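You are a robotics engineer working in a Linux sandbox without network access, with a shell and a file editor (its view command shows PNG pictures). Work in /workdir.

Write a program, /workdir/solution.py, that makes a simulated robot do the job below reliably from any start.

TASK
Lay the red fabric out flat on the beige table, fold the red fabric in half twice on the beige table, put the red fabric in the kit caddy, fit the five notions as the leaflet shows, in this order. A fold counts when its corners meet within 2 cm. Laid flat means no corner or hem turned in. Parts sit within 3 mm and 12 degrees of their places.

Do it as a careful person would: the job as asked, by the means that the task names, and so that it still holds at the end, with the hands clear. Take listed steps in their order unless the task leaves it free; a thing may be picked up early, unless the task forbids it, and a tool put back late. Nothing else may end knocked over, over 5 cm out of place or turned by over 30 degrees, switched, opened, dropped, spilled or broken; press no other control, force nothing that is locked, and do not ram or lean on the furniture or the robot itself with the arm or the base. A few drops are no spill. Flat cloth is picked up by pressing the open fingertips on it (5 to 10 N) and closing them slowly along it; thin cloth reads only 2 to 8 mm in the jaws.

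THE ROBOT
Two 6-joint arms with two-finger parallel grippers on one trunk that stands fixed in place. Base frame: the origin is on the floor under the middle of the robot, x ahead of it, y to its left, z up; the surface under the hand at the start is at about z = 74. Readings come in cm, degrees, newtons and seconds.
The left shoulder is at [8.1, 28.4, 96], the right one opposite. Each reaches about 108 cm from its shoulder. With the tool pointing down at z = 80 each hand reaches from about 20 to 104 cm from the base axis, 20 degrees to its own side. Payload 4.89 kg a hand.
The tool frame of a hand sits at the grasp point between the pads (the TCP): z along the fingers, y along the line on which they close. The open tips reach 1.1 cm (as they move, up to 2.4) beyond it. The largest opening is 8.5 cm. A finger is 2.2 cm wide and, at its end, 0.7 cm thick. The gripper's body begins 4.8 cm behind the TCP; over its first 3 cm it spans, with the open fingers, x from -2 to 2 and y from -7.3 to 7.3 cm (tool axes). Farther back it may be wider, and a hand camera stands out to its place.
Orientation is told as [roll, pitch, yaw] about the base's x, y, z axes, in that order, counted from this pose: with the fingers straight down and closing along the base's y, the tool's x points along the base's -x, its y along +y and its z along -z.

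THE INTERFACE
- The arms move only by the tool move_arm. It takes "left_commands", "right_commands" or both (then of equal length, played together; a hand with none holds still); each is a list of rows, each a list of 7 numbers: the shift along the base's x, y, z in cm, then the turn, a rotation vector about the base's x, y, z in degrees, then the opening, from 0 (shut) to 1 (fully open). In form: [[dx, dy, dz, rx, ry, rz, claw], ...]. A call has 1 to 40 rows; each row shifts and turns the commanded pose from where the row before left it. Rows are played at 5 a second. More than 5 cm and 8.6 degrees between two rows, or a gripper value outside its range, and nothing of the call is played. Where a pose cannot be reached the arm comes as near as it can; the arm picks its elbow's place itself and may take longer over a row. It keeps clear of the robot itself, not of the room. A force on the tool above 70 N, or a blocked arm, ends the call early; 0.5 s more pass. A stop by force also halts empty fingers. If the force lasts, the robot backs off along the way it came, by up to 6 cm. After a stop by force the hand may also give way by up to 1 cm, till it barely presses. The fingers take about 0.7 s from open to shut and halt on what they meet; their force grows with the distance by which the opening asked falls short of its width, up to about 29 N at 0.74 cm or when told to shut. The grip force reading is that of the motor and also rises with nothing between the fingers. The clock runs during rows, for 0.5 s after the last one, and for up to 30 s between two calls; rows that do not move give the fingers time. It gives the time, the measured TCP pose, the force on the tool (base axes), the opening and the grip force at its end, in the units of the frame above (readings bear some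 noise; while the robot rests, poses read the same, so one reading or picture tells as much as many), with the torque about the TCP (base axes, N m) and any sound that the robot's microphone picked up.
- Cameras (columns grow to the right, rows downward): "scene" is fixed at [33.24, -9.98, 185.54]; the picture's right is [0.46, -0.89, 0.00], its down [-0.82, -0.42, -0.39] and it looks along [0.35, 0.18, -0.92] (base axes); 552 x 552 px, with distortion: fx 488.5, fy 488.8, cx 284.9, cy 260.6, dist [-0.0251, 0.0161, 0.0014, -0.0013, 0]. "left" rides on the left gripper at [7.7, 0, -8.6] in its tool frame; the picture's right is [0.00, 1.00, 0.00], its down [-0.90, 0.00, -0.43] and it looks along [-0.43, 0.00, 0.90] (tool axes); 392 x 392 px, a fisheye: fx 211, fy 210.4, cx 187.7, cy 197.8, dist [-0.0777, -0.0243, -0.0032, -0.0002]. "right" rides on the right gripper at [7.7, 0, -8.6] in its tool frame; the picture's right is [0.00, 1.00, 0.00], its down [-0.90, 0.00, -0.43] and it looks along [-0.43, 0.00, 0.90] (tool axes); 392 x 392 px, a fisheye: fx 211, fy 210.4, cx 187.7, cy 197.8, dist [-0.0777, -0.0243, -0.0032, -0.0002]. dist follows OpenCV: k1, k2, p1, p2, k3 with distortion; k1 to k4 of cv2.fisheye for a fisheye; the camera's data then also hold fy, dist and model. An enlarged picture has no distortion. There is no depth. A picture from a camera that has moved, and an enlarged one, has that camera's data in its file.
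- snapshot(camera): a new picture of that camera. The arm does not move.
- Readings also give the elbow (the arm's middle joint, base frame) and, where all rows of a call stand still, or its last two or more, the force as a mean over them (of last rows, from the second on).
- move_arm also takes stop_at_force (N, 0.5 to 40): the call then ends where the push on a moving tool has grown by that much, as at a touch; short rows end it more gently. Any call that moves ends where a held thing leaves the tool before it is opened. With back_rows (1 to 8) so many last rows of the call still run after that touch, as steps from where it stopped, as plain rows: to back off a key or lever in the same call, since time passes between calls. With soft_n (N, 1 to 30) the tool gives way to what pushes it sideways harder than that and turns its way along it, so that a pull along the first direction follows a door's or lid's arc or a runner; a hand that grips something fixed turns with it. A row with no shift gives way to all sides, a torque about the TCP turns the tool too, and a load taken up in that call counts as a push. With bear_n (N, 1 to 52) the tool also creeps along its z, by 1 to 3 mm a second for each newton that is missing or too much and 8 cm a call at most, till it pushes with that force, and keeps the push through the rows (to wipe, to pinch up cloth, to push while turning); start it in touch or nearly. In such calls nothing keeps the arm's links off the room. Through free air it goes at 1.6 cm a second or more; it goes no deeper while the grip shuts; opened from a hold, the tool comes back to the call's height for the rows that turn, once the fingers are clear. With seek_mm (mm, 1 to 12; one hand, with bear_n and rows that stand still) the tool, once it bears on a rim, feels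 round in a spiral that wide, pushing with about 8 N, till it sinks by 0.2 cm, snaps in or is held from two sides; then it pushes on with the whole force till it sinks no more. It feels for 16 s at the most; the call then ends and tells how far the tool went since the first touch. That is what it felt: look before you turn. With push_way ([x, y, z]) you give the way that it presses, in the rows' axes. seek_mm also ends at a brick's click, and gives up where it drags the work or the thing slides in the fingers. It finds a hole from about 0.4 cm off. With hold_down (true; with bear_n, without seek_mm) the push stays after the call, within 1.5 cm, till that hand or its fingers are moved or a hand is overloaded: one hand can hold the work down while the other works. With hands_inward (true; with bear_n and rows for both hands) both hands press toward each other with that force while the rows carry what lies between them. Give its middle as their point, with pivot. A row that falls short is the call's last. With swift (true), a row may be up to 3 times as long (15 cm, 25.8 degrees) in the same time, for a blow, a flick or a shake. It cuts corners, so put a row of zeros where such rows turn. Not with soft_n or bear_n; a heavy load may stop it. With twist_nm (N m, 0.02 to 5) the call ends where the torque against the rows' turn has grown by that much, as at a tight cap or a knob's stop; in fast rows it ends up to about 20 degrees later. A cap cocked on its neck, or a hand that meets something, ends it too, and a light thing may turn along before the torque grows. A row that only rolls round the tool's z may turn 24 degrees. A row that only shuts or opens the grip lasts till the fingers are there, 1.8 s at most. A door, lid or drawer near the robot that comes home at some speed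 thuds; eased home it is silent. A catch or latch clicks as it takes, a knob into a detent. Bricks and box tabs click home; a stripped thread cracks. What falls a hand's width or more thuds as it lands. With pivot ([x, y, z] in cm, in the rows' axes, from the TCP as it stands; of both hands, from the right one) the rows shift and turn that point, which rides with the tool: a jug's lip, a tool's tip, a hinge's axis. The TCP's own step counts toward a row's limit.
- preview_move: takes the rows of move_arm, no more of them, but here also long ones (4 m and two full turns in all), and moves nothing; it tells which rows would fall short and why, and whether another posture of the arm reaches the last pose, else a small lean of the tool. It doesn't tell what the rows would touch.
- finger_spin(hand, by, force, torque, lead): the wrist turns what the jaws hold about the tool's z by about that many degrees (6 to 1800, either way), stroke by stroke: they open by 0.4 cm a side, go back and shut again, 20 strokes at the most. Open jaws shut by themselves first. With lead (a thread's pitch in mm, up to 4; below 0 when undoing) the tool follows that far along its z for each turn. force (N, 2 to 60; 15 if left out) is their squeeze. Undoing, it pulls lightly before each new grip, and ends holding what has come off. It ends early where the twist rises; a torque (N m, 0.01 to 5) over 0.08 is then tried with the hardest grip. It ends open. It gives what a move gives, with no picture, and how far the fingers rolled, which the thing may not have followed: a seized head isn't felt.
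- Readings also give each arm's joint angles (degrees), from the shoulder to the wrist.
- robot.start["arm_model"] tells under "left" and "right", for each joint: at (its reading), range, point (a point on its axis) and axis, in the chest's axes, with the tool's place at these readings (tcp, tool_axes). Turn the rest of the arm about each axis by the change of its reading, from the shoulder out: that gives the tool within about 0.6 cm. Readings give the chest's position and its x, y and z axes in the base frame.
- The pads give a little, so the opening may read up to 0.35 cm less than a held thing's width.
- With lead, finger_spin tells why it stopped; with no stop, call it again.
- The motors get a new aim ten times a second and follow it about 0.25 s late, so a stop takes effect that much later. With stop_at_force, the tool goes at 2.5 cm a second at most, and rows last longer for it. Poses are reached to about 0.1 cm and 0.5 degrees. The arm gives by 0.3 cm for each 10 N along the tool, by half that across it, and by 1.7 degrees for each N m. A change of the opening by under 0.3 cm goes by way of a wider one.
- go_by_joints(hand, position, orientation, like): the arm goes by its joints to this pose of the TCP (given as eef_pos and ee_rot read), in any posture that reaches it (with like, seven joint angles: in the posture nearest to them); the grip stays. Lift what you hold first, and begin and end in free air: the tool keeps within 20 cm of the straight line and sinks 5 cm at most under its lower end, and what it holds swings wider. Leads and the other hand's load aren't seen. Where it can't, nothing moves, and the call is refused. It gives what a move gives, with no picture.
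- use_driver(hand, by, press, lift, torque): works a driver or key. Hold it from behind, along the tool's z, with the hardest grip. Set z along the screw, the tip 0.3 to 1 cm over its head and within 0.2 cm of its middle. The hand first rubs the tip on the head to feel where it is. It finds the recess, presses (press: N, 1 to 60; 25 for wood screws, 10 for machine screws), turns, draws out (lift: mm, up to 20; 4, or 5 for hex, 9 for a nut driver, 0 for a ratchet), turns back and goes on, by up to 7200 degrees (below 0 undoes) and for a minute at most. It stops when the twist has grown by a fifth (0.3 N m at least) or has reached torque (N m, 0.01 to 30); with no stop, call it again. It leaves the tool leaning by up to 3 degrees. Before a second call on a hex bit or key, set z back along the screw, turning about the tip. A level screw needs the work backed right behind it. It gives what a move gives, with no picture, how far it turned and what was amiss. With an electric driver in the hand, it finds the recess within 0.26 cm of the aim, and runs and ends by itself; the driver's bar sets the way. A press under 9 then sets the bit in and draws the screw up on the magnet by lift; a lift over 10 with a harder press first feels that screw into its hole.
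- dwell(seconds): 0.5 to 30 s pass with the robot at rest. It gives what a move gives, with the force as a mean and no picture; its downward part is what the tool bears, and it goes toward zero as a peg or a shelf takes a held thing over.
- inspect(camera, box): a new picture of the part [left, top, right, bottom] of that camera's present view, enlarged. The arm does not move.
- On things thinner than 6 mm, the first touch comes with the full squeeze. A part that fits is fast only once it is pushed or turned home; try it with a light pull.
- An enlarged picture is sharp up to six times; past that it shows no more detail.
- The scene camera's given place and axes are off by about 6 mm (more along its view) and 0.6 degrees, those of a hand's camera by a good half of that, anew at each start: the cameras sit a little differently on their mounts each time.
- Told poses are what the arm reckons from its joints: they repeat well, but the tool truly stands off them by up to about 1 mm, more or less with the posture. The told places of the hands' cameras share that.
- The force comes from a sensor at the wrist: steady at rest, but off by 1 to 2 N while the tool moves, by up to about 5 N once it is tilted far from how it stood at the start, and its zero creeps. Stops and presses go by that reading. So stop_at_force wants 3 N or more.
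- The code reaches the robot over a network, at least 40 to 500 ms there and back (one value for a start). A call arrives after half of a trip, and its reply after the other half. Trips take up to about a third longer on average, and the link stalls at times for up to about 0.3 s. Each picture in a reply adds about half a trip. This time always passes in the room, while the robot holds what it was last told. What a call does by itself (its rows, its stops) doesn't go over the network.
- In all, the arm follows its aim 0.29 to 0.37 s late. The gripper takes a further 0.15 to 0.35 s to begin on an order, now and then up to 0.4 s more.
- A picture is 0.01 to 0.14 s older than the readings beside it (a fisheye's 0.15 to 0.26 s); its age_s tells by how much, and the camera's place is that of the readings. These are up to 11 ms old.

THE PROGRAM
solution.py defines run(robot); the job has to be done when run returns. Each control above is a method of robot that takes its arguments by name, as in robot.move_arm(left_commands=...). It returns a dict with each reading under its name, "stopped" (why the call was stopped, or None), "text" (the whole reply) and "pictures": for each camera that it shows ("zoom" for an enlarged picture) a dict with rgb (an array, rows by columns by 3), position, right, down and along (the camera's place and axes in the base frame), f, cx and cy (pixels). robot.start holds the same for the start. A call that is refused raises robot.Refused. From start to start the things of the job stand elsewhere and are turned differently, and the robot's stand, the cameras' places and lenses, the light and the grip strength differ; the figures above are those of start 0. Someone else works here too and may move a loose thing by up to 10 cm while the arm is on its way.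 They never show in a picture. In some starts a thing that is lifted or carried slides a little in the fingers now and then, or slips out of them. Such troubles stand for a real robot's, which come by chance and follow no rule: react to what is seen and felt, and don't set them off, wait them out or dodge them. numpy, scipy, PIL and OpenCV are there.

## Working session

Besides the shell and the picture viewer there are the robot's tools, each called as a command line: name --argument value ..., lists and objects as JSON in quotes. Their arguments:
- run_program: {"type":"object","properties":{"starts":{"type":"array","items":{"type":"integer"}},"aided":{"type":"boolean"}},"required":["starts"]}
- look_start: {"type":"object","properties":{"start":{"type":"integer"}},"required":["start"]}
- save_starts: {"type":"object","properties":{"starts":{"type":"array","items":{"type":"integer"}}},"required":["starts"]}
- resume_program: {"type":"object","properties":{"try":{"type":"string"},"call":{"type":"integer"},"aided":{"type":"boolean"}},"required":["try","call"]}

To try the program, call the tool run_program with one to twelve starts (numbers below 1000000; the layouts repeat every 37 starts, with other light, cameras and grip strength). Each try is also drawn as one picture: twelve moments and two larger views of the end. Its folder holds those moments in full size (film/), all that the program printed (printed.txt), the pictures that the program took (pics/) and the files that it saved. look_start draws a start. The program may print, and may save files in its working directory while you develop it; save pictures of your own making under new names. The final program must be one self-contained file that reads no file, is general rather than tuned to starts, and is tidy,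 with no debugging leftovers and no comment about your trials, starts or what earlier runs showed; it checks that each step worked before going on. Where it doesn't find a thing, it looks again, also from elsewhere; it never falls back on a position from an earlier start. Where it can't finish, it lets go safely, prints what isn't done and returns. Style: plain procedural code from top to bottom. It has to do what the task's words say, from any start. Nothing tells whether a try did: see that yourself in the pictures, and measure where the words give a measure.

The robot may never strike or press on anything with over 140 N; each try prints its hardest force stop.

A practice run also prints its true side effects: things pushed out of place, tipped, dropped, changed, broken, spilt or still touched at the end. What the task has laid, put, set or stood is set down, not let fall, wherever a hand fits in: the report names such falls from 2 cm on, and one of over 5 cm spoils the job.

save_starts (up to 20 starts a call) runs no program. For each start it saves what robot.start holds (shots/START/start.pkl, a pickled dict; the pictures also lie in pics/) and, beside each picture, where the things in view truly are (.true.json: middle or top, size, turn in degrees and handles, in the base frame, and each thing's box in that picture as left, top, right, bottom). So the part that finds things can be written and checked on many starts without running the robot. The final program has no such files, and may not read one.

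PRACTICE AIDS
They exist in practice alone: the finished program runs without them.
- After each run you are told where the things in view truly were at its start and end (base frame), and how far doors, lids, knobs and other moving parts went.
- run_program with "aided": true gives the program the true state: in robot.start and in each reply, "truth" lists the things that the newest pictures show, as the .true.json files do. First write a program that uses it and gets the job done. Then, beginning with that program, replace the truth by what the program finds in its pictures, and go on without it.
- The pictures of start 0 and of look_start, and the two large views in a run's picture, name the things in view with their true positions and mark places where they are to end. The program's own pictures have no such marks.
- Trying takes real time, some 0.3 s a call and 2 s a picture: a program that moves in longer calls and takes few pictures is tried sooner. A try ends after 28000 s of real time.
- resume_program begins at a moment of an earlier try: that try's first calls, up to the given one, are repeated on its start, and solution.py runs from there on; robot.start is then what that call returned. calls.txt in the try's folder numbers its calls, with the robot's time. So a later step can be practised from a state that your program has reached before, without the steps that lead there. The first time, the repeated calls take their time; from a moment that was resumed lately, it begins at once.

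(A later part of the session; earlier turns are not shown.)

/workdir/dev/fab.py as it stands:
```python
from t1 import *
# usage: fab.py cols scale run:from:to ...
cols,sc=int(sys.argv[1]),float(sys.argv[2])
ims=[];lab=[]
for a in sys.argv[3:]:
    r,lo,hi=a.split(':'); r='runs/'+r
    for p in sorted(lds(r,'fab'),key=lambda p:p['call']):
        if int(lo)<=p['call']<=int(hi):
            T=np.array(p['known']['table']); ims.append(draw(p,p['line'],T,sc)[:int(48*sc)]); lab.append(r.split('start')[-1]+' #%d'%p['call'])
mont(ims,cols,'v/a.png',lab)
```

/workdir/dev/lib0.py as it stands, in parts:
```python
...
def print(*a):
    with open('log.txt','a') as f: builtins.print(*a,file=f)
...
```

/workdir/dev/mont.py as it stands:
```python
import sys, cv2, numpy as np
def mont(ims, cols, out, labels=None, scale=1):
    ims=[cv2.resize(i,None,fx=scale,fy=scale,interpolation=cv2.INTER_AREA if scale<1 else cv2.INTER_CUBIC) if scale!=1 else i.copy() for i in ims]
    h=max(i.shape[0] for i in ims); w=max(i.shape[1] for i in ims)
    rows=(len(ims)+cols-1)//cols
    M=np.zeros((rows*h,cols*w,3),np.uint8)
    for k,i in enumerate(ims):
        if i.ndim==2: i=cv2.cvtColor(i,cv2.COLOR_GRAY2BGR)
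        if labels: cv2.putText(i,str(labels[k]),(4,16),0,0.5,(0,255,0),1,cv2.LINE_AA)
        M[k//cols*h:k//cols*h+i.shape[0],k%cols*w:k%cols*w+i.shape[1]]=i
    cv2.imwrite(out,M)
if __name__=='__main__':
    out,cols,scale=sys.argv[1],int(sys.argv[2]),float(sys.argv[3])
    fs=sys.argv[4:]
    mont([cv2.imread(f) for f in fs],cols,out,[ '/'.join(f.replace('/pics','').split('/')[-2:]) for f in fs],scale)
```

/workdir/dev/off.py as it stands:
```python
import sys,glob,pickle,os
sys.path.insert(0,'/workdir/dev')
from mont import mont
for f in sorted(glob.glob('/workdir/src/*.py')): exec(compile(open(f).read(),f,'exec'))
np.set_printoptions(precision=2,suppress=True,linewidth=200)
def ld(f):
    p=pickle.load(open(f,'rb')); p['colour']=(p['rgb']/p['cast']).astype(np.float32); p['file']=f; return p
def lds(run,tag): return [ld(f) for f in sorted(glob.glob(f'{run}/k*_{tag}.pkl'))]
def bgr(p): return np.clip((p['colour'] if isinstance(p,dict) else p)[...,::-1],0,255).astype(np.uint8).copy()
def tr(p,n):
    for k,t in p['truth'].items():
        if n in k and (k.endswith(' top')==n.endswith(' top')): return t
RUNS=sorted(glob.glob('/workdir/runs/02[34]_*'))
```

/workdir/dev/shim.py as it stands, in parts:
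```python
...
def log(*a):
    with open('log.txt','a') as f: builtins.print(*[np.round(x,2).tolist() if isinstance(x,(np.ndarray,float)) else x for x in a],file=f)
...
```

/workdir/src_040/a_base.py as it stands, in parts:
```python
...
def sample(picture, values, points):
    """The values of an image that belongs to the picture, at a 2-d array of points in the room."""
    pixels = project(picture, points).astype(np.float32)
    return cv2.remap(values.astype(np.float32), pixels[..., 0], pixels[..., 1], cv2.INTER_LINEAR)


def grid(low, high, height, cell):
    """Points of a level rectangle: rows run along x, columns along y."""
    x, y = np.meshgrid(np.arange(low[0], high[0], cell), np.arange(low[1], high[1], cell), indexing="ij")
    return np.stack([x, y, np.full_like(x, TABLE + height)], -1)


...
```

```bash
cd /workdir && cat > dev/zc.py <<'E'
from off import *
# zc.py cols run:call:corner
ims=[];lab=[]
for a in sys.argv[2:]:
    r,n,k=a.split(':'); p=ld(glob.glob(f'runs/{r}/k{int(n):03d}_fab.pkl')[0]); t=tr(p,'red fabric'); c=np.array(t['own_corners'][int(k)][:2])
    pts=grid(c-(9,7),c+(4,7),0.3,0.055); im=bgr(sample(p,p['colour'],pts))
    for i,q in enumerate(t['own_corners']): cv2.circle(im,tuple(int(v) for v in ((np.array(q[:2])-(c-(9,7)))/0.055)[::-1]),2,(0,255,0),1)
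    ims.append(im); lab.append(a[9:])
mont(ims,int(sys.argv[1]),'v/a.png',lab)
E
R=040_start; python3 dev/zc.py 7 ${R}38:122:1 ${R}38:158:1 ${R}38:199:1 ${R}40:355:3 ${R}40:368:3 ${R}51:241:1 ${R}51:257:1 ${R}51:270:1 ${R}42:253:0 ${R}42:282:0 ${R}54:441:1 ${R}54:501:1 ${R}54:509:1 ${R}40:397:1
```

```text
(no output)
```

View /workdir/v/a.png

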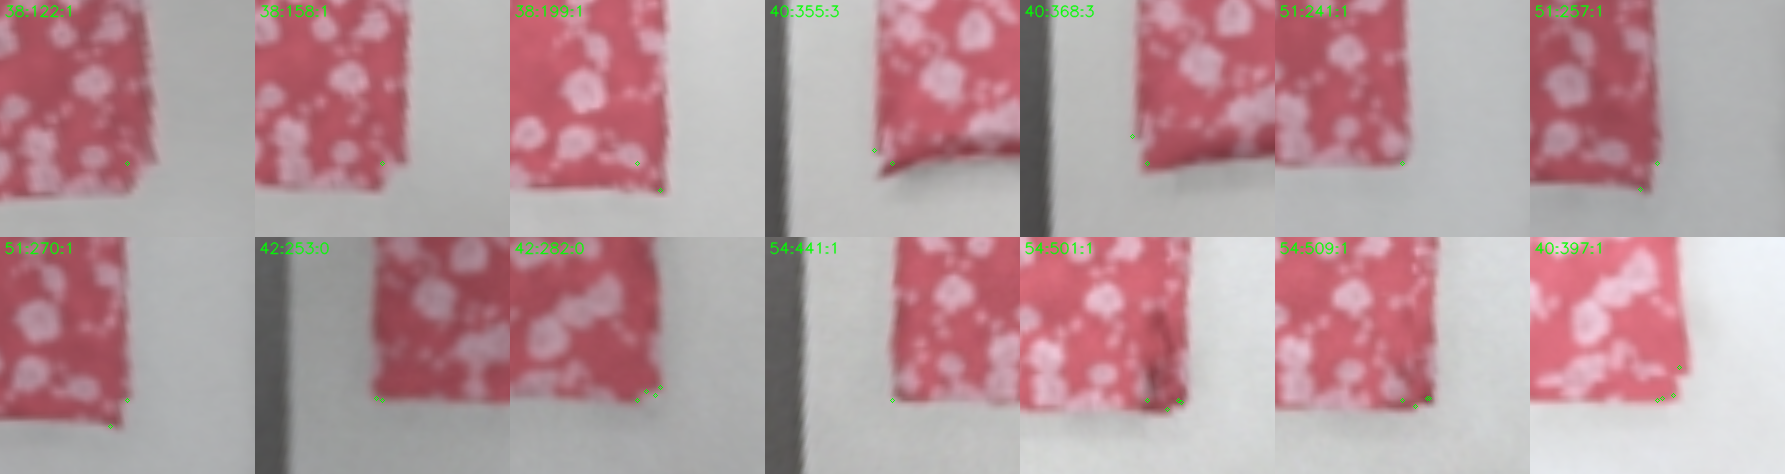

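```bash
cd /workdir && cat > dev/f1.py <<'E'
import sys,re,glob,numpy as np
np.set_printoptions(precision=1,suppress=True)
for r in sorted(sum((glob.glob('runs/%s_*'%a) for a in sys.argv[1:]),[])):
    L=open(r+'/log.txt').read().split('\n')
    ks=[i for i,l in enumerate(L) if l.startswith('> scoop') and "'left'" in l and "'right'" in l]
    if not ks: continue
    k=ks[-1]; T=np.array([*[eval(l[6:]) for l in L if l.startswith('STATE')][0]['table'],74])
    C=lambda l:np.array(eval(re.search(r'\[\[.*\]\]',l).group(0)))-T
    A=C([l for l in L[:k] if l.startswith('TRUE')][-1]); B,D=[C(l) for l in L[k:] if l.startswith('TRUE')][:2]
    o=[int(np.argmax((A-A.mean(0))[:,:2]@d)) for d in((1,-1),(-1,-1),(-1,1),(1,1))]; A,B,D=A[o],B[o],D[o]
    m=re.findall(r'\] \[(.*?)\] F(\[.*?\]) o([\d.]+)',L[k-1])
    s=r[5:].replace('start','').ljust(7)+'T%.0f'%T[0]
    for f,n,mm in((3,2,m[0]),(0,1,m[1])):
        e=eval(mm[0]); s+=' | rot %3.0f %3.0f o%s near%4.1f z%4.1f shift %4.1f off %4.1f %4.1f'%(e[0],e[1],mm[2],A[n,0],A[n,2],B[f,0]-A[f,0],*(D[n]-D[f])[:2])
    print(s)
E
python3 dev/f1.py 037 040
```

```text
037_0  T44 | rot  46  11 o0.17 near-1.5 z-0.9 shift -0.1 off -0.2 -0.4 | rot -55  30 o0.17 near-1.3 z-0.9 shift  0.1 off -0.2  0.3
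037_10 T48 | rot  45   0 o0.76 near-1.8 z-0.8 shift  2.2 off  0.9 -0.5 | rot -49  21 o0.16 near-1.2 z-1.0 shift -0.7 off  0.3  0.4
037_14 T54 | rot  46 -11 o0.15 near-2.0 z-0.2 shift  6.0 off -0.1  0.2 | rot -46  10 o0.15 near-1.6 z 0.5 shift -1.5 off  0.0  0.3
037_15 T49 | rot  45  -0 o0.20 near-1.4 z 1.2 shift -0.2 off -0.3  0.1 | rot -49  20 o0.16 near-1.8 z 0.1 shift  2.0 off  0.1  0.6
037_16 T59 | rot  49 -21 o0.16 near-1.8 z-0.9 shift  0.1 off -0.1 -0.2 | rot -45   0 o0.16 near-1.3 z-1.3 shift  0.0 off  0.3  0.3
037_17 T54 | rot  45  -0 o0.15 near-2.3 z-0.1 shift -0.5 off  0.0  0.1 | rot -46  11 o0.15 near-1.8 z-1.5 shift -0.1 off  0.4 -0.1
037_18 T49 | rot  45   0 o0.17 near-2.2 z 0.1 shift -0.2 off  0.2 -0.2 | rot -49  21 o0.17 near-1.7 z-1.0 shift  0.0 off  0.2  0.4
037_19 T44 | rot  45   0 o0.15 near-2.0 z-0.1 shift  5.4 off  0.4  0.2 | rot -39  38 o0.15 near-1.8 z-0.1 shift -1.5 off  0.3  0.5
037_6  T44 | rot  45  -0 o0.14 near-1.8 z-0.9 shift  0.0 off -0.1  0.3 | rot -39  38 o0.14 near-1.7 z-0.8 shift -0.8 off  1.2  0.5
037_7  T54 | rot  45  -0 o0.14 near-1.8 z 1.0 shift  0.7 off  0.1  0.1 | rot -45   0 o0.14 near-1.9 z-0.4 shift -0.1 off  0.3  0.3
037_8  T44 | rot  45  -0 o0.16 near-1.8 z 0.0 shift -0.1 off -0.2 -0.2 | rot -48  34 o0.16 near-2.2 z 0.0 shift -0.7 off  1.0  0.2
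040_38 T39 | rot  45  -0 o0.16 near-1.9 z 0.0 shift  0.0 off  1.5  1.3 | rot -55  30 o0.16 near-1.6 z-0.7 shift -0.1 off  0.3  0.4
040_40 T44 | rot  45   0 o0.17 near-1.5 z-1.0 shift  0.0 off  0.0  0.2 | rot -48  34 o0.21 near-1.3 z-1.0 shift -0.8 off  1.5  0.8
040_41 T49 | rot  45  -0 o0.17 near-2.1 z-0.7 shift -0.1 off -0.2 -0.1 | rot -55  30 o0.17 near-1.7 z-1.4 shift -0.3 off  0.6  0.6
040_42 T54 | rot  45   0 o0.17 near-1.3 z-0.8 shift  0.0 off -0.1 -0.6 | rot -45   0 o0.17 near-2.0 z 0.4 shift -0.1 off -0.1 -0.3
040_46 T39 | rot  45   0 o0.17 near-1.5 z-1.1 shift  0.1 off -0.1 -0.2 | rot -48  34 o0.17 near-2.0 z-1.2 shift  0.2 off  0.5  0.4
040_48 T49 | rot  45   0 o0.16 near-1.3 z-1.2 shift  0.0 off -0.2 -1.0 | rot -46  10 o0.16 near-1.6 z-0.7 shift -0.2 off  0.3  0.3
040_50 T39 | rot  45   0 o0.15 near-1.7 z-0.2 shift  0.0 off -0.2 -0.2 | rot -40  38 o0.15 near-2.0 z 0.8 shift -0.3 off  0.7  0.6
040_51 T54 | rot  46 -10 o0.17 near-1.7 z-0.8 shift -0.8 off  1.4 -0.9 | rot -46  10 o0.17 near-1.9 z-0.2 shift -0.1 off  0.0  0.2
040_53 T59 | rot  49 -21 o0.18 near-1.8 z-0.7 shift  0.0 off  0.4 -0.1 | rot -44   0 o0.15 near-2.0 z-0.2 shift  0.0 off  0.2  0.5
040_54 T54 | rot  46 -11 o0.16 near-1.3 z-0.7 shift  0.1 off  0.0  0.0 | rot -46  10 o0.20 near-2.0 z-0.3 shift  0.0 off  0.2  0.3
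```

```bash
cd /workdir && cat > dev/pi.py <<'E'
import sys,re,glob,numpy as np
for r in sorted(sum((glob.glob('runs/%s_*'%a) for a in sys.argv[1:]),[])):
    ev={i:[] for i in range(4)}; order=None; top=None
    for l in open(r+'/log.txt'):
        if l.startswith('TRUE look'): C=np.array(eval(re.search(r'\[\[.*\]\]',l).group(0)))
        if l.startswith('> pinch') and 'angle' in l:
            t=eval(re.search(r'\{.*\}',l).group(0)); d=np.linalg.norm(C[:,:2]-t['place'],axis=1); k=d.argmin()
            if d[k]<7: ev[k].append('%s%.1f/%.0f'%('+' if '-> True' in l else '-',d[k],t['angle']))
        if l.startswith('> spread_fabric'):
            c=C.mean(0); order=[int(np.argmax((C-c)[:,:2]@d)) for d in((1,-1),(-1,-1),(-1,1),(1,1))]; F=C
        if l.startswith('> has_size') and ' 23.0 15.0' in l and top is None: top=C[order[0],2]-74
    if top is not None: print(r[5:].replace('start','').ljust(7),'TOP%d z%.1f'%(order[0],top),' '.join(ev[order[0]]).ljust(34),'BOT%d flat z%.1f'%(order[3],F[order[3],2]-74),' '.join(ev[order[3]]))
E
python3 dev/pi.py 036 037 040; python3 dev/fab.py 8 3.2 040_start54:100:425
```

```text
036_0   TOP0 z1.0 +0.7/43                            BOT1 flat z0.1 -4.6/87 +4.7/82 +6.8/95 +6.3/78 +6.5/83 +6.8/85 +0.2/98
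036_1   TOP0 z0.5                                    BOT1 flat z0.1 +0.2/88
036_13  TOP0 z0.8                                    BOT1 flat z0.2 +0.3/89
036_16  TOP0 z0.6                                    BOT1 flat z0.1 -0.3/89 -0.2/85 +0.2/84
036_17  TOP0 z0.8 +0.2/53                            BOT1 flat z1.4 -3.4/134 +3.1/133
036_2   TOP3 z0.7 +0.1/96                            BOT2 flat z0.1 +0.2/90 +0.3/84
036_3   TOP0 z0.5                                    BOT1 flat z0.1 -0.3/90 +0.5/82
036_4   TOP0 z1.4 +0.2/86                            BOT1 flat z1.5 +0.2/90
036_5   TOP0 z0.3                                    BOT1 flat z1.4 +1.6/122
036_6   TOP0 z0.9 +0.3/86 +5.7/108 +4.8/93           BOT1 flat z0.1 +0.1/90 +0.2/87 +4.8/114 -0.2/84 +0.2/76
036_8   TOP0 z0.7                                    BOT1 flat z0.1 +0.1/86
036_9   TOP0 z1.1 +0.2/91                            BOT1 flat z0.1 +4.1/91
037_0   TOP2 z0.1 +0.2/89                            BOT3 flat z0.1 +0.2/99 -0.0/86 +0.1/76
037_10  TOP0 z0.4 +0.3/68                            BOT1 flat z1.9 +3.4/85
037_14  TOP0 z1.9 +0.4/69                            BOT1 flat z0.1 +0.0/91
037_15  TOP0 z0.7 +2.2/82 +0.0/87                    BOT1 flat z0.1 -0.2/84 +0.1/83 +0.2/83
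037_16  TOP0 z0.7 +0.0/89                            BOT1 flat z1.0 -0.2/91 +3.7/124
037_17  TOP0 z1.2                                    BOT1 flat z0.7 -0.1/92 -0.1/91 +0.1/92
037_18  TOP0 z0.9 +0.2/87                            BOT1 flat z0.1 -0.2/91 +0.1/87
037_19  TOP0 z0.7 +0.1/60                            BOT1 flat z0.8 -0.6/91 +0.6/95
037_6   TOP0 z1.2 +1.6/95                            BOT1 flat z0.1 +0.6/101
037_7   TOP2 z0.8 +0.1/90                            BOT3 flat z1.5 +0.1/88 +4.2/106
037_8   TOP0 z0.4                                    BOT1 flat z0.1 +0.5/93
040_38  TOP0 z0.5                                    BOT1 flat z0.1 +0.1/85
040_40  TOP0 z0.8 +0.3/92                            BOT1 flat z0.1 +4.7/94 +0.6/78 +0.1/89
040_41  TOP0 z0.9                                    BOT1 flat z0.3 -0.1/92 +0.2/88
040_42  TOP0 z0.6                                    BOT1 flat z0.1 -0.2/87 +0.3/77
040_46  TOP3 z0.5 +0.4/66                            BOT2 flat z0.2 +0.2/91 +1.3/69
040_48  TOP3 z1.0 +0.3/89 +0.1/60                    BOT2 flat z0.3 
040_50  TOP0 z0.6                                    BOT1 flat z0.1 +0.2/90
040_51  TOP0 z1.2 +0.3/74                            BOT1 flat z0.1 +0.6/96
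040_53  TOP0 z0.5                                    BOT1 flat z0.1 +0.3/90
040_54  TOP1 z1.6 -0.1/94 -0.1/90 +0.2/91 +0.4/96 +2.3/82 +0.6/96 BOT0 flat z0.1 +4.3/88 -5.5/92 -5.6/92 -5.7/91 -0.5/110 -5.4/98 -0.4/112 -5.3/96 -5.4/95 -5.2/94 +0.3/76
```

View /workdir/v/a.png

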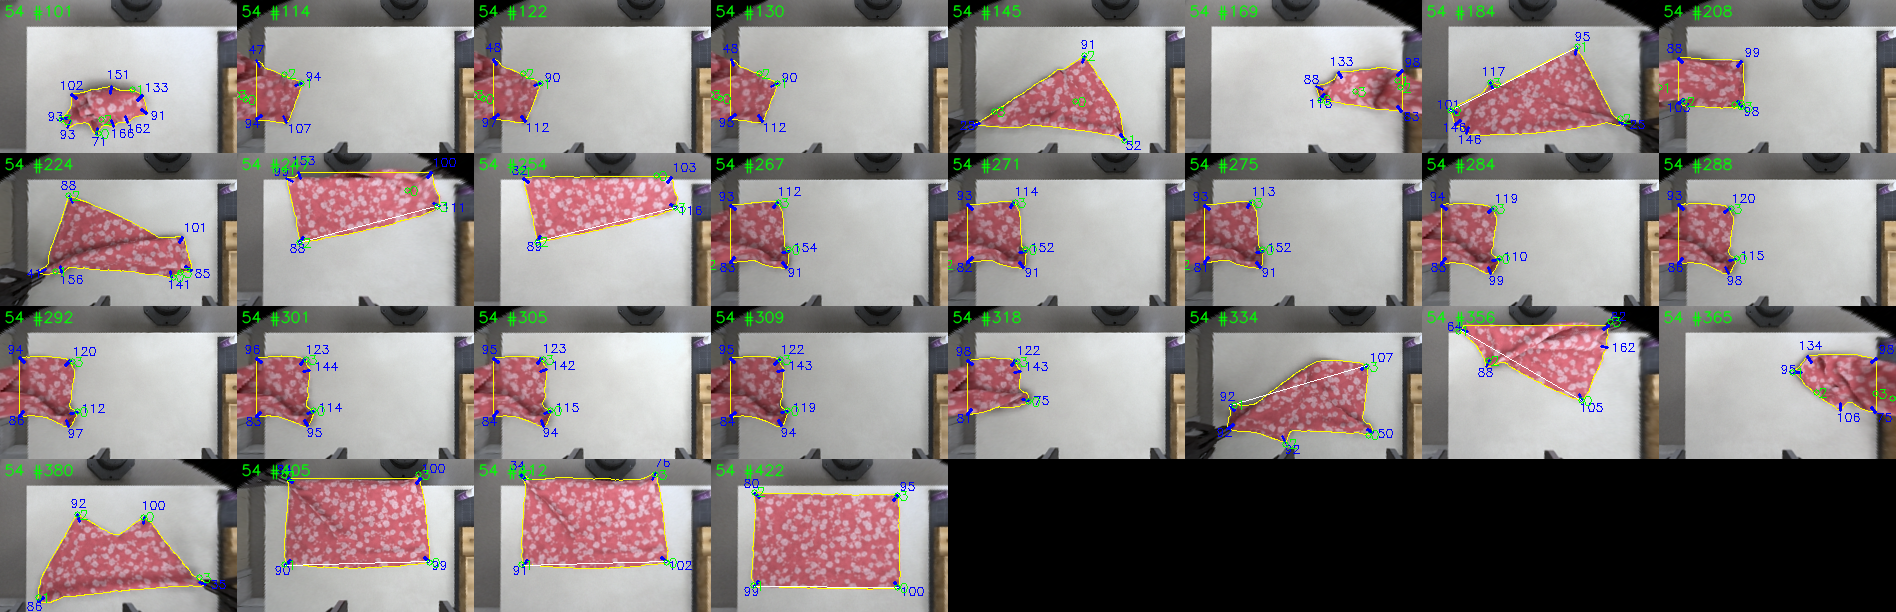

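```bash
cd /workdir && wc -l src/*.py && cat src/a_base.py src/b_scene.py
```

```text
  251 src/a_base.py
  164 src/b_scene.py
  325 src/c_notions.py
  414 src/d_spread.py
  201 src/e_fold.py
   42 src/f_run.py
 1397 total
"""Lay the red fabric flat, fold it twice, put it in the kit caddy and fit the five notions.

Lengths are in cm, angles in degrees, places in the robot's base frame.
"""
import re

import cv2
import numpy as np
from scipy import ndimage
from scipy.optimize import least_squares
from scipy.spatial.transform import Rotation

HANDS = ("left", "right")
SIDE = {"left": 1, "right": -1}
TABLE = 74.0
WIDE = 8.5
UP = np.array([0.0, 0.0, 1.0])

# What the program knows so far: the robot, its last readings and the places it has found.
KNOWN = {}


# ---------------------------------------------------------------- geometry

def rpy(roll=0, pitch=0, yaw=0):
    return Rotation.from_euler("xyz", [roll, pitch, yaw], degrees=True)


def heading(angle):
    """Level unit vector (x, y) at that angle from the base's x."""
    return np.array([np.cos(np.radians(angle)), np.sin(np.radians(angle))])


def angle_of(vector):
    return float(np.degrees(np.arctan2(vector[1], vector[0])))


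def wrap(angle, period=360, middle=0):
    return (angle - middle + period / 2) % period - period / 2 + middle


def length(vector):
    return float(np.linalg.norm(vector))


def above(xy, height):
    """The point that high over the table top."""
    return np.array([xy[0], xy[1], TABLE + height])


def lean(toward, tilt, yaw):
    """Tool orientation: turned by yaw, then tilted so that the fingers point toward an angle."""
    return Rotation.from_rotvec([*(tilt * heading(toward - 90)), 0], degrees=True) * rpy(yaw=yaw)


def placed(pose, points):
    """Points given in a thing's own frame, for the thing at pose (x, y, turn)."""
    return rpy(yaw=pose[2]).apply(points) + [pose[0], pose[1], 0]


def tip_reach(gap):
    """How far the fingertips stand beyond the TCP at that opening."""
    return 2.4 - 5.7 * (1 - np.sqrt(1 - (gap / 11.4 - 0.1) ** 2))


# ---------------------------------------------------------------- moving

def position(hand):
    return np.array(KNOWN["readings"][hand + "_eef_pos"], float)


def orientation(hand):
    return rpy(*KNOWN["readings"][hand + "_ee_rot"])


def opening(hand):
    return KNOWN["readings"][hand + "_opening"]


def tilt_and_yaw(hand, turned):
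    """An orientation as a level rotation vector and a yaw that lies within the wrist's range."""
    _, _, z, w = turned.as_quat()
    yaw = wrap(np.degrees(2 * np.arctan2(z, w)), middle=-15 * SIDE[hand])
    return np.array([*(turned * rpy(yaw=-yaw)).as_rotvec(degrees=True)[:2], yaw])


def rows_through(ways, step, turn):
    """Rows from where the hands are through their waypoints, and the pose that each row ends at."""
    now = {hand: (position(hand), orientation(hand), KNOWN["gap"][hand]) for hand in ways}
    rows, poses = {hand: [] for hand in ways}, {hand: [] for hand in ways}
    for index in range(max(map(len, ways.values()))):
        legs, count = {}, 1
        for hand, way in ways.items():
            given = way[index] if index < len(way) else ()
            given = (given if isinstance(given, tuple) else (given,)) + (None,) * 3
            goal = [old if new is None else new for old, new in zip(now[hand], given)]
            first, last = (np.array([*pose[0], *tilt_and_yaw(hand, pose[1])]) for pose in (now[hand], goal))
            legs[hand] = first, last, goal[2]
            change = last - first
            needed = max(length(change[:3]) / step, (length(change[3:5]) + abs(change[5])) / turn)
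            count = max(count, int(np.ceil(needed - 1e-6)))
        for hand, (first, last, gap) in legs.items():
            for between in np.linspace(first, last, count + 1)[1:]:
                turned = Rotation.from_rotvec([*between[3:5], 0], degrees=True) * rpy(yaw=between[5])
                twist = (turned * now[hand][1].inv()).as_rotvec(degrees=True)
                rows[hand].append([*(between[:3] - now[hand][0]), *twist, gap / WIDE])
                now[hand] = (between[:3], turned, gap)
                poses[hand].append(now[hand])
    return rows, poses


def as_commands(rows):
    return {hand + "_commands": np.array(rows[hand][:40], float).tolist() for hand in rows}


def reachable(ways):
    rows, _ = rows_through(ways, step=20, turn=40)
    return "would fall short" not in KNOWN["robot"].preview_move(**as_commands(rows))["text"]


def move(ways, step=4.5, turn=8, rest=0, **options):
    """Move hands together through waypoints: a place, or a tuple (place, orientation, gap).

    What a waypoint leaves out stays as it is. Tells whether a touch that was asked for ended the move.
    """
    longest = max(map(len, ways.values()))
    ways = {hand: list(way) + [()] * (longest - len(way) + rest) for hand, way in ways.items()}
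    while any(ways.values()):
        rows, poses = rows_through(ways, step, turn)
        reply = KNOWN["readings"] = KNOWN["robot"].move_arm(**as_commands(rows), **options)
        cut = re.search(r"stopped in row (\d+)", reply["text"])
        done = int(cut.group(1)) if cut else 40
        for hand in ways:
            KNOWN["gap"][hand] = poses[hand][:done][-1][2]
        if "out of reach" in reply["text"]:
            raise RuntimeError("a pose is out of reach")
        if reply["stopped"] and "left the tool" not in reply["text"]:
            if "stop_at_force" in options:
                return True
            raise RuntimeError("an arm met something")
        ways = {hand: poses[hand][done:] for hand in poses}
    return False


def move_exactly(hand, place, turned, gap=None, step=4.5):
    move({hand: [(place, turned, gap)]}, step, rest=1)
    for _ in range(3):
        askew = np.degrees((turned * orientation(hand).inv()).magnitude())
        if length(position(hand) - place) < 0.07 and askew < 0.4:
            return
        move({hand: [(place, turned)]}, rest=1)


def outward(hand, place):
    """The angle at which a place lies from that arm's root."""
    return angle_of([place[0] - 6, place[1] - 42 * SIDE[hand]])


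def hover(hand, place, turned):
    """Take the open hand to a pose for looking; where that is too far, look from nearer by."""
    toward = outward(hand, place)
    for back in (0, 2, 4, 7, 10, 14):
        ways = {hand: [(place - [*(back * heading(toward)), 0], lean(toward, 2 * back, 0) * turned, WIDE)]}
        if reachable(ways):
            break
    move(ways, rest=2)


# ---------------------------------------------------------------- cameras

def project(picture, points):
    """Pixels (column, row) at which a picture shows these points."""
    x, y, z = np.moveaxis((np.asarray(points, float) - picture["position"]) @ picture["axes"], -1, 0)
    if picture.get("model") == "fisheye":
        radius = np.hypot(x, y) + 1e-9
        off_axis = np.minimum(np.arctan2(radius, z), 1.4)
        scale = off_axis * np.polyval([*picture["dist"][::-1], 1], off_axis ** 2) / radius
    else:
        scale = 1 / np.maximum(z, 1e-3)
    return np.stack([picture["f"] * x * scale + picture["cx"],
                     picture.get("fy", picture["f"]) * y * scale + picture["cy"]], -1)


def mounted(picture, mount):
    """The picture with its camera's told place corrected by a shift and turn in the camera's axes."""
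    told = picture.get("told", picture["position"])
    axes = np.column_stack([picture["right"], picture["down"], picture["along"]])
    turn = Rotation.from_rotvec(mount[3:], degrees=True).as_matrix()
    return dict(picture, told=told, position=told + axes @ mount[:3], axes=axes @ turn)


def note_cameras(start):
    """Remember how each hand's camera sits on its tool, and its colour cast."""
    for hand in HANDS:
        KNOWN["mount"][hand] = np.zeros(6)
        picture = mounted(start["pictures"][hand], np.zeros(6))
        to_tool = orientation(hand).inv().as_matrix()
        KNOWN["lens"][hand] = dict(picture, axes=to_tool @ picture["axes"],
                                   position=to_tool @ (picture["position"] - position(hand)))
        pixels = picture["rgb"].reshape(-1, 3).astype(float)
        top, bottom = pixels.max(1), pixels.min(1)
        grey = pixels[(top > 60) & (top < 240) & (bottom > 0.7 * top)]
        KNOWN["cast"][hand] = np.median(grey / grey.mean(1, keepdims=True), 0)


def develop(hand, picture):
    balanced = (picture["rgb"] / KNOWN["cast"][hand]).astype(np.float32)
    return dict(mounted(picture, KNOWN["mount"][hand]), colour=balanced)


def snapshot(hand):
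    return develop(hand, KNOWN["robot"].snapshot(camera=hand)["pictures"][hand])


def close_up(hand, middle, half):
    """An enlarged picture of the box that reaches by half (x, y, z) to each side of middle."""
    box = middle + np.array(half) * [[x, y, z] for x in (-1, 0, 1) for y in (-1, 0, 1) for z in (-1, 1)]
    lens = KNOWN["lens"][hand]
    pixels = project(lens, orientation(hand).inv().apply(box - position(hand)))
    size = len(lens["rgb"])
    reach = int(np.clip(np.ptp(pixels, axis=0).max() / 2, size / 12, 0.38 * size))
    column, row = np.clip((pixels.min(0) + pixels.max(0)) / 2, reach, size - reach).astype(int).tolist()
    reply = KNOWN["robot"].inspect(camera=hand, box=[column - reach, row - reach, column + reach, row + reach])
    return develop(hand, reply["pictures"]["zoom"])


def in_view(picture, points):
    """Which of the points a picture shows, leaving out the part that the hand's own fingers can hide."""
    pixels = project(picture, points)
    x, y, z = np.moveaxis((points - picture["position"]) @ picture["axes"], -1, 0)
    framed = np.all((pixels > 1) & (pixels < len(picture["rgb"]) - 2), -1)
    return framed & (y < 0.2 * z) & (np.hypot(x, y) < 1.9 * z)


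def sample(picture, values, points):
    """The values of an image that belongs to the picture, at a 2-d array of points in the room."""
    pixels = project(picture, points).astype(np.float32)
    return cv2.remap(values.astype(np.float32), pixels[..., 0], pixels[..., 1], cv2.INTER_LINEAR)


def grid(low, high, height, cell):
    """Points of a level rectangle: rows run along x, columns along y."""
    x, y = np.meshgrid(np.arange(low[0], high[0], cell), np.arange(low[1], high[1], cell), indexing="ij")
    return np.stack([x, y, np.full_like(x, TABLE + height)], -1)


def begin(robot):
    KNOWN.update(robot=robot, readings=robot.start, mount={}, lens={}, cast={}, places={}, lying={}, fitted=[], heap=[])
    KNOWN["gap"] = {hand: min(opening(hand), WIDE) for hand in HANDS}
    note_cameras(robot.start)


# ---------------------------------------------------------------- the table and the caddy

# The caddy's own frame: origin midway along its row of seats, x toward the tray, y along the row.
MAT_TOP = 0.3
SEAT_FLOOR = 1.2
STRIP_TOP = 2.2
TRAY_RIM = 3.7
TRAY_FLOOR = 1.1
TRAY_MIDDLE = 14.6
HALF_WIDTH = 13.7

# In the leaflet's order. seat: place along the row; grip: height of the fingertips on it; tint: hue, hue range
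# and least saturation of the part that gives it away; area: how large that part shows; mark: how high it shows
# over the foot; seated: how high it may show over the table once fitted; barrel: its length on a pen.
NOTIONS = {
    "tape measure": dict(seat=2.7, radius=2.5, height=2.2, grip=1.15,
                         tint=(60, 17, 0.35), area=(14, 30), mark=2.0, seated=3.45),
    "pincushion": dict(seat=9.8, radius=2.4, height=4.1, grip=1.2,
                       tint=(125, 40, 0.18), area=(0.3, 2), mark=4.0, seated=5.45),
    "chalk liner": dict(seat=-7.1, radius=0.75, height=6.0, grip=2.6,
                        tint=(217, 20, 0.3), area=(0.8, 9), mark=2.0, seated=5.0, barrel=4.0),
    "glue pen": dict(seat=-3.0, radius=1.0, height=7.2, grip=3.4,
                     tint=(278, 34, 0.2), area=(1.5, 14), mark=2.3, seated=5.6, barrel=5.0),
    "thimble": dict(seat=-11.0, radius=1.0, height=2.3, grip=0.45,
                    tint=(47, 8.5, 0.52), area=(1.5, 7), mark=1.0, seated=3.7),
}
WOOD = (35, 10, 0.2)
TOMATO = (359, 12, 0.6)
BRASS_ON_WOOD = (37, 6, 0.76)


def outline(first, last, height):
    """Edge points along a straight outline: place, normal to its right, and 1 to mark an outline."""
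    points = np.linspace(above(first, height), above(last, height), int(2 * length(np.subtract(last, first))))
    normal = [*heading(angle_of(np.subtract(last, first)) - 90), 0]
    return np.hstack([points, np.tile([*normal, 1], (len(points), 1))])


def caddy_edges(hidden):
    edges = [outline((-4, 13), (-4, -13), STRIP_TOP),
             outline((-3.5, -HALF_WIDTH), (3, -HALF_WIDTH), STRIP_TOP),
             outline((3, HALF_WIDTH), (-3.5, HALF_WIDTH), STRIP_TOP)]
    for name, notion in NOTIONS.items():
        if name not in ("thimble", *hidden, *KNOWN["fitted"]):
            spokes = np.array([[*heading(angle), 0] for angle in range(0, 360, 12)])
            rim = above((0, notion["seat"]), STRIP_TOP) + (notion["radius"] + 0.04) * spokes
            edges.append(np.hstack([rim, -spokes, np.zeros((len(rim), 1))]))
    return np.vstack(edges)


def table_edges():
    return np.vstack([outline((0, 40), (0, 1), 0), outline((1, 0), (35, 0), 0)])


def match_edges(picture, edges, pose, span):
    """Where, within span of each edge point, the picture darkens most steeply."""
    points, normals = placed(pose, edges[:, :3]), rpy(yaw=pose[2]).apply(edges[:, 3:6])
    steps = np.arange(-span - 0.3, span + 0.3, 0.02)
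    profiles = sample(picture, picture["colour"].mean(-1), points[:, None] + steps[:, None] * normals[:, None])
    fall = -ndimage.gaussian_filter1d(profiles, 3 + 3 * span, order=1) * (abs(steps) < span) / 0.02
    offset = steps[fall.argmax(1)]
    side_shows = (edges[:, 6] > 0) & (np.sum((picture["position"] - points) * normals, 1) > 0)
    good = in_view(picture, points) & ~side_shows & (fall.max(1) > 15) & (abs(offset) < span - 0.03)
    found = points + offset[:, None] * normals
    pixels = project(picture, found)
    across = (project(picture, found + 0.1 * np.cross(UP, normals)) - pixels) @ [[0, 1], [-1, 0]]
    across /= np.linalg.norm(across, axis=1, keepdims=True) + 1e-9
    return edges[good, :3], pixels[good], across[good]


def fit_edges(pictures, edges, pose, mount, spans, calibrate=False):
    """Refine a thing's pose, and on request the camera's mount, till its edges lie on those seen.

    Gives the pose, the mount and the share of edge points in view that fit.
    """
    def misses(guess, matches):
        seen = [np.sum((project(mounted(picture, guess[3:]), placed(guess, points)) - pixels) * across, 1)
                for picture, (points, pixels, across) in zip(pictures, matches) if len(points)]
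        return np.concatenate([*seen, guess[:3] - pose, (guess[3:] - mount) * (1 if calibrate else 1000)])

    guess = np.array([*pose, *mount], float)
    for span in spans:
        matches = [match_edges(mounted(picture, guess[3:]), edges, guess, span) for picture in pictures]
        guess = least_squares(misses, guess, args=(matches,), loss="cauchy", f_scale=2 * span).x
    shown = sum(in_view(picture, placed(guess, edges[:, :3])).sum() for picture in pictures)
    return guess[:3], guess[3:], np.sum(abs(misses(guess, matches)[:-9]) < 1) / max(shown, 50)


def tinted(colour, tint):
    """Which pixels have that tint."""
    hue, saturation, value = cv2.split(cv2.cvtColor(cv2.GaussianBlur(colour, (0, 0), 1), cv2.COLOR_RGB2HSV))
    return (abs(wrap(hue - tint[0])) < tint[1]) & (saturation > tint[2]) & (saturation * value > 10)


def largest_patch(mask):
    labels, count = ndimage.label(mask)
    return labels == 1 + np.argmax(np.bincount(labels.ravel())[1:]) if count else mask


def spot_caddy(picture):
    """The caddy's rough pose from the largest patch of wood, or None."""
    points = grid((30, -30), (125, 95), STRIP_TOP + 0.5, 0.25)
    wood = ndimage.binary_fill_holes(tinted(sample(picture, picture["colour"], points), WOOD))
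    patch = points[largest_patch(ndimage.binary_opening(wood, np.ones((17, 17))))]
    if len(patch) < 300 / 0.25 ** 2:
        return None
    turn = wrap(cv2.minAreaRect(patch[:, :2].astype(np.float32))[2], 90)
    low, high = np.percentile(rpy(yaw=-turn).apply(patch), (2, 98), axis=0)
    if abs(high[1] - low[1] - 1.92 * HALF_WIDTH) > 2.5:
        return None
    return np.array([*rpy(yaw=turn).apply([low[0] + 3.5, (low[1] + high[1]) / 2, 0])[:2], turn])


def find_caddy(calibrate=False, hidden=()):
    """Find the caddy with the left camera; on request, look from more sides to learn the camera's mount."""
    views = [(0, -4, 12, 90), (0, 11, 12, 90)]
    if calibrate:
        views += [(2, 10, 22, 90), (7, 0, 22, 0), (2, -8, 22, -90), (0, -11, 12, -90), (0, 4, 12, -90)]
    for lookout in ((66, 32), (78, 30), (58, 45), (62, 15)):
        hover("left", above(lookout, 30), rpy())
        pose = spot_caddy(snapshot("left"))
        if pose is None:
            continue
        pictures = []
        for x, y, height, yaw in views:
            hover("left", placed(pose, above((x, y), height)), rpy(yaw=pose[2] + yaw))
            middle, half = ((0, 6.5 * np.sign(y)), 7.5) if height < 15 else ((0, 0), 12)
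            pictures.append(close_up("left", placed(pose, above(middle, STRIP_TOP)), (4, half, 0)))
        pose, mount, share = fit_edges(pictures, caddy_edges(hidden), pose, KNOWN["mount"]["left"],
                                       (1.4, 1.0, 0.6, 0.3, 0.2), calibrate)
        if share > 0.55:
            KNOWN["caddy"], KNOWN["mount"]["left"] = pose, mount
            return
    raise RuntimeError("the caddy wasn't found")


def spot_table_corner(picture):
    """Rough place of the table's front right corner: where the picture first turns bright for good."""
    points = grid(picture["position"][:2] - (40, 45), picture["position"][:2] + (25, 15), 0, 0.25)
    light = np.log(sample(picture, picture["colour"][..., 0], points) + 10)
    corner = []
    for axis in (0, 1):
        rise = ndimage.gaussian_filter1d(light, 1.5, axis, order=1) * in_view(picture, points)
        corner.append(points[0, 0, axis] + 0.25 * np.argmax(np.clip(rise, -0.05, 0.05).sum(1 - axis)))
    return np.array([*corner, 0])


def find_table():
    """Find the table's front and right edges, and learn the right camera's mount from them."""
    views = [((18, 12), 24, 0), ((12, 18), 22, 80), ((8, 14), 12, 80), ((8, 2), 22, -90), ((2, 4), 12, -150)]
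    for lookout in ((0, -62), (6, -52), (-8, -70)):
        hover("right", above(KNOWN["caddy"][:2] + lookout, 30), rpy())
        pose = spot_table_corner(snapshot("right"))
        pictures = []
        for offset, height, yaw in views:
            hover("right", above(pose[:2] + offset, height), rpy(yaw=yaw))
            pictures.append(snapshot("right"))
        pose, mount, share = fit_edges(pictures, table_edges(), pose, np.zeros(6), (2, 1.2, 0.6, 0.3), True)
        if share > 0.7:
            KNOWN["table"], KNOWN["mount"]["right"] = pose[:2], mount
            return
    raise RuntimeError("the table's corner wasn't found")
```

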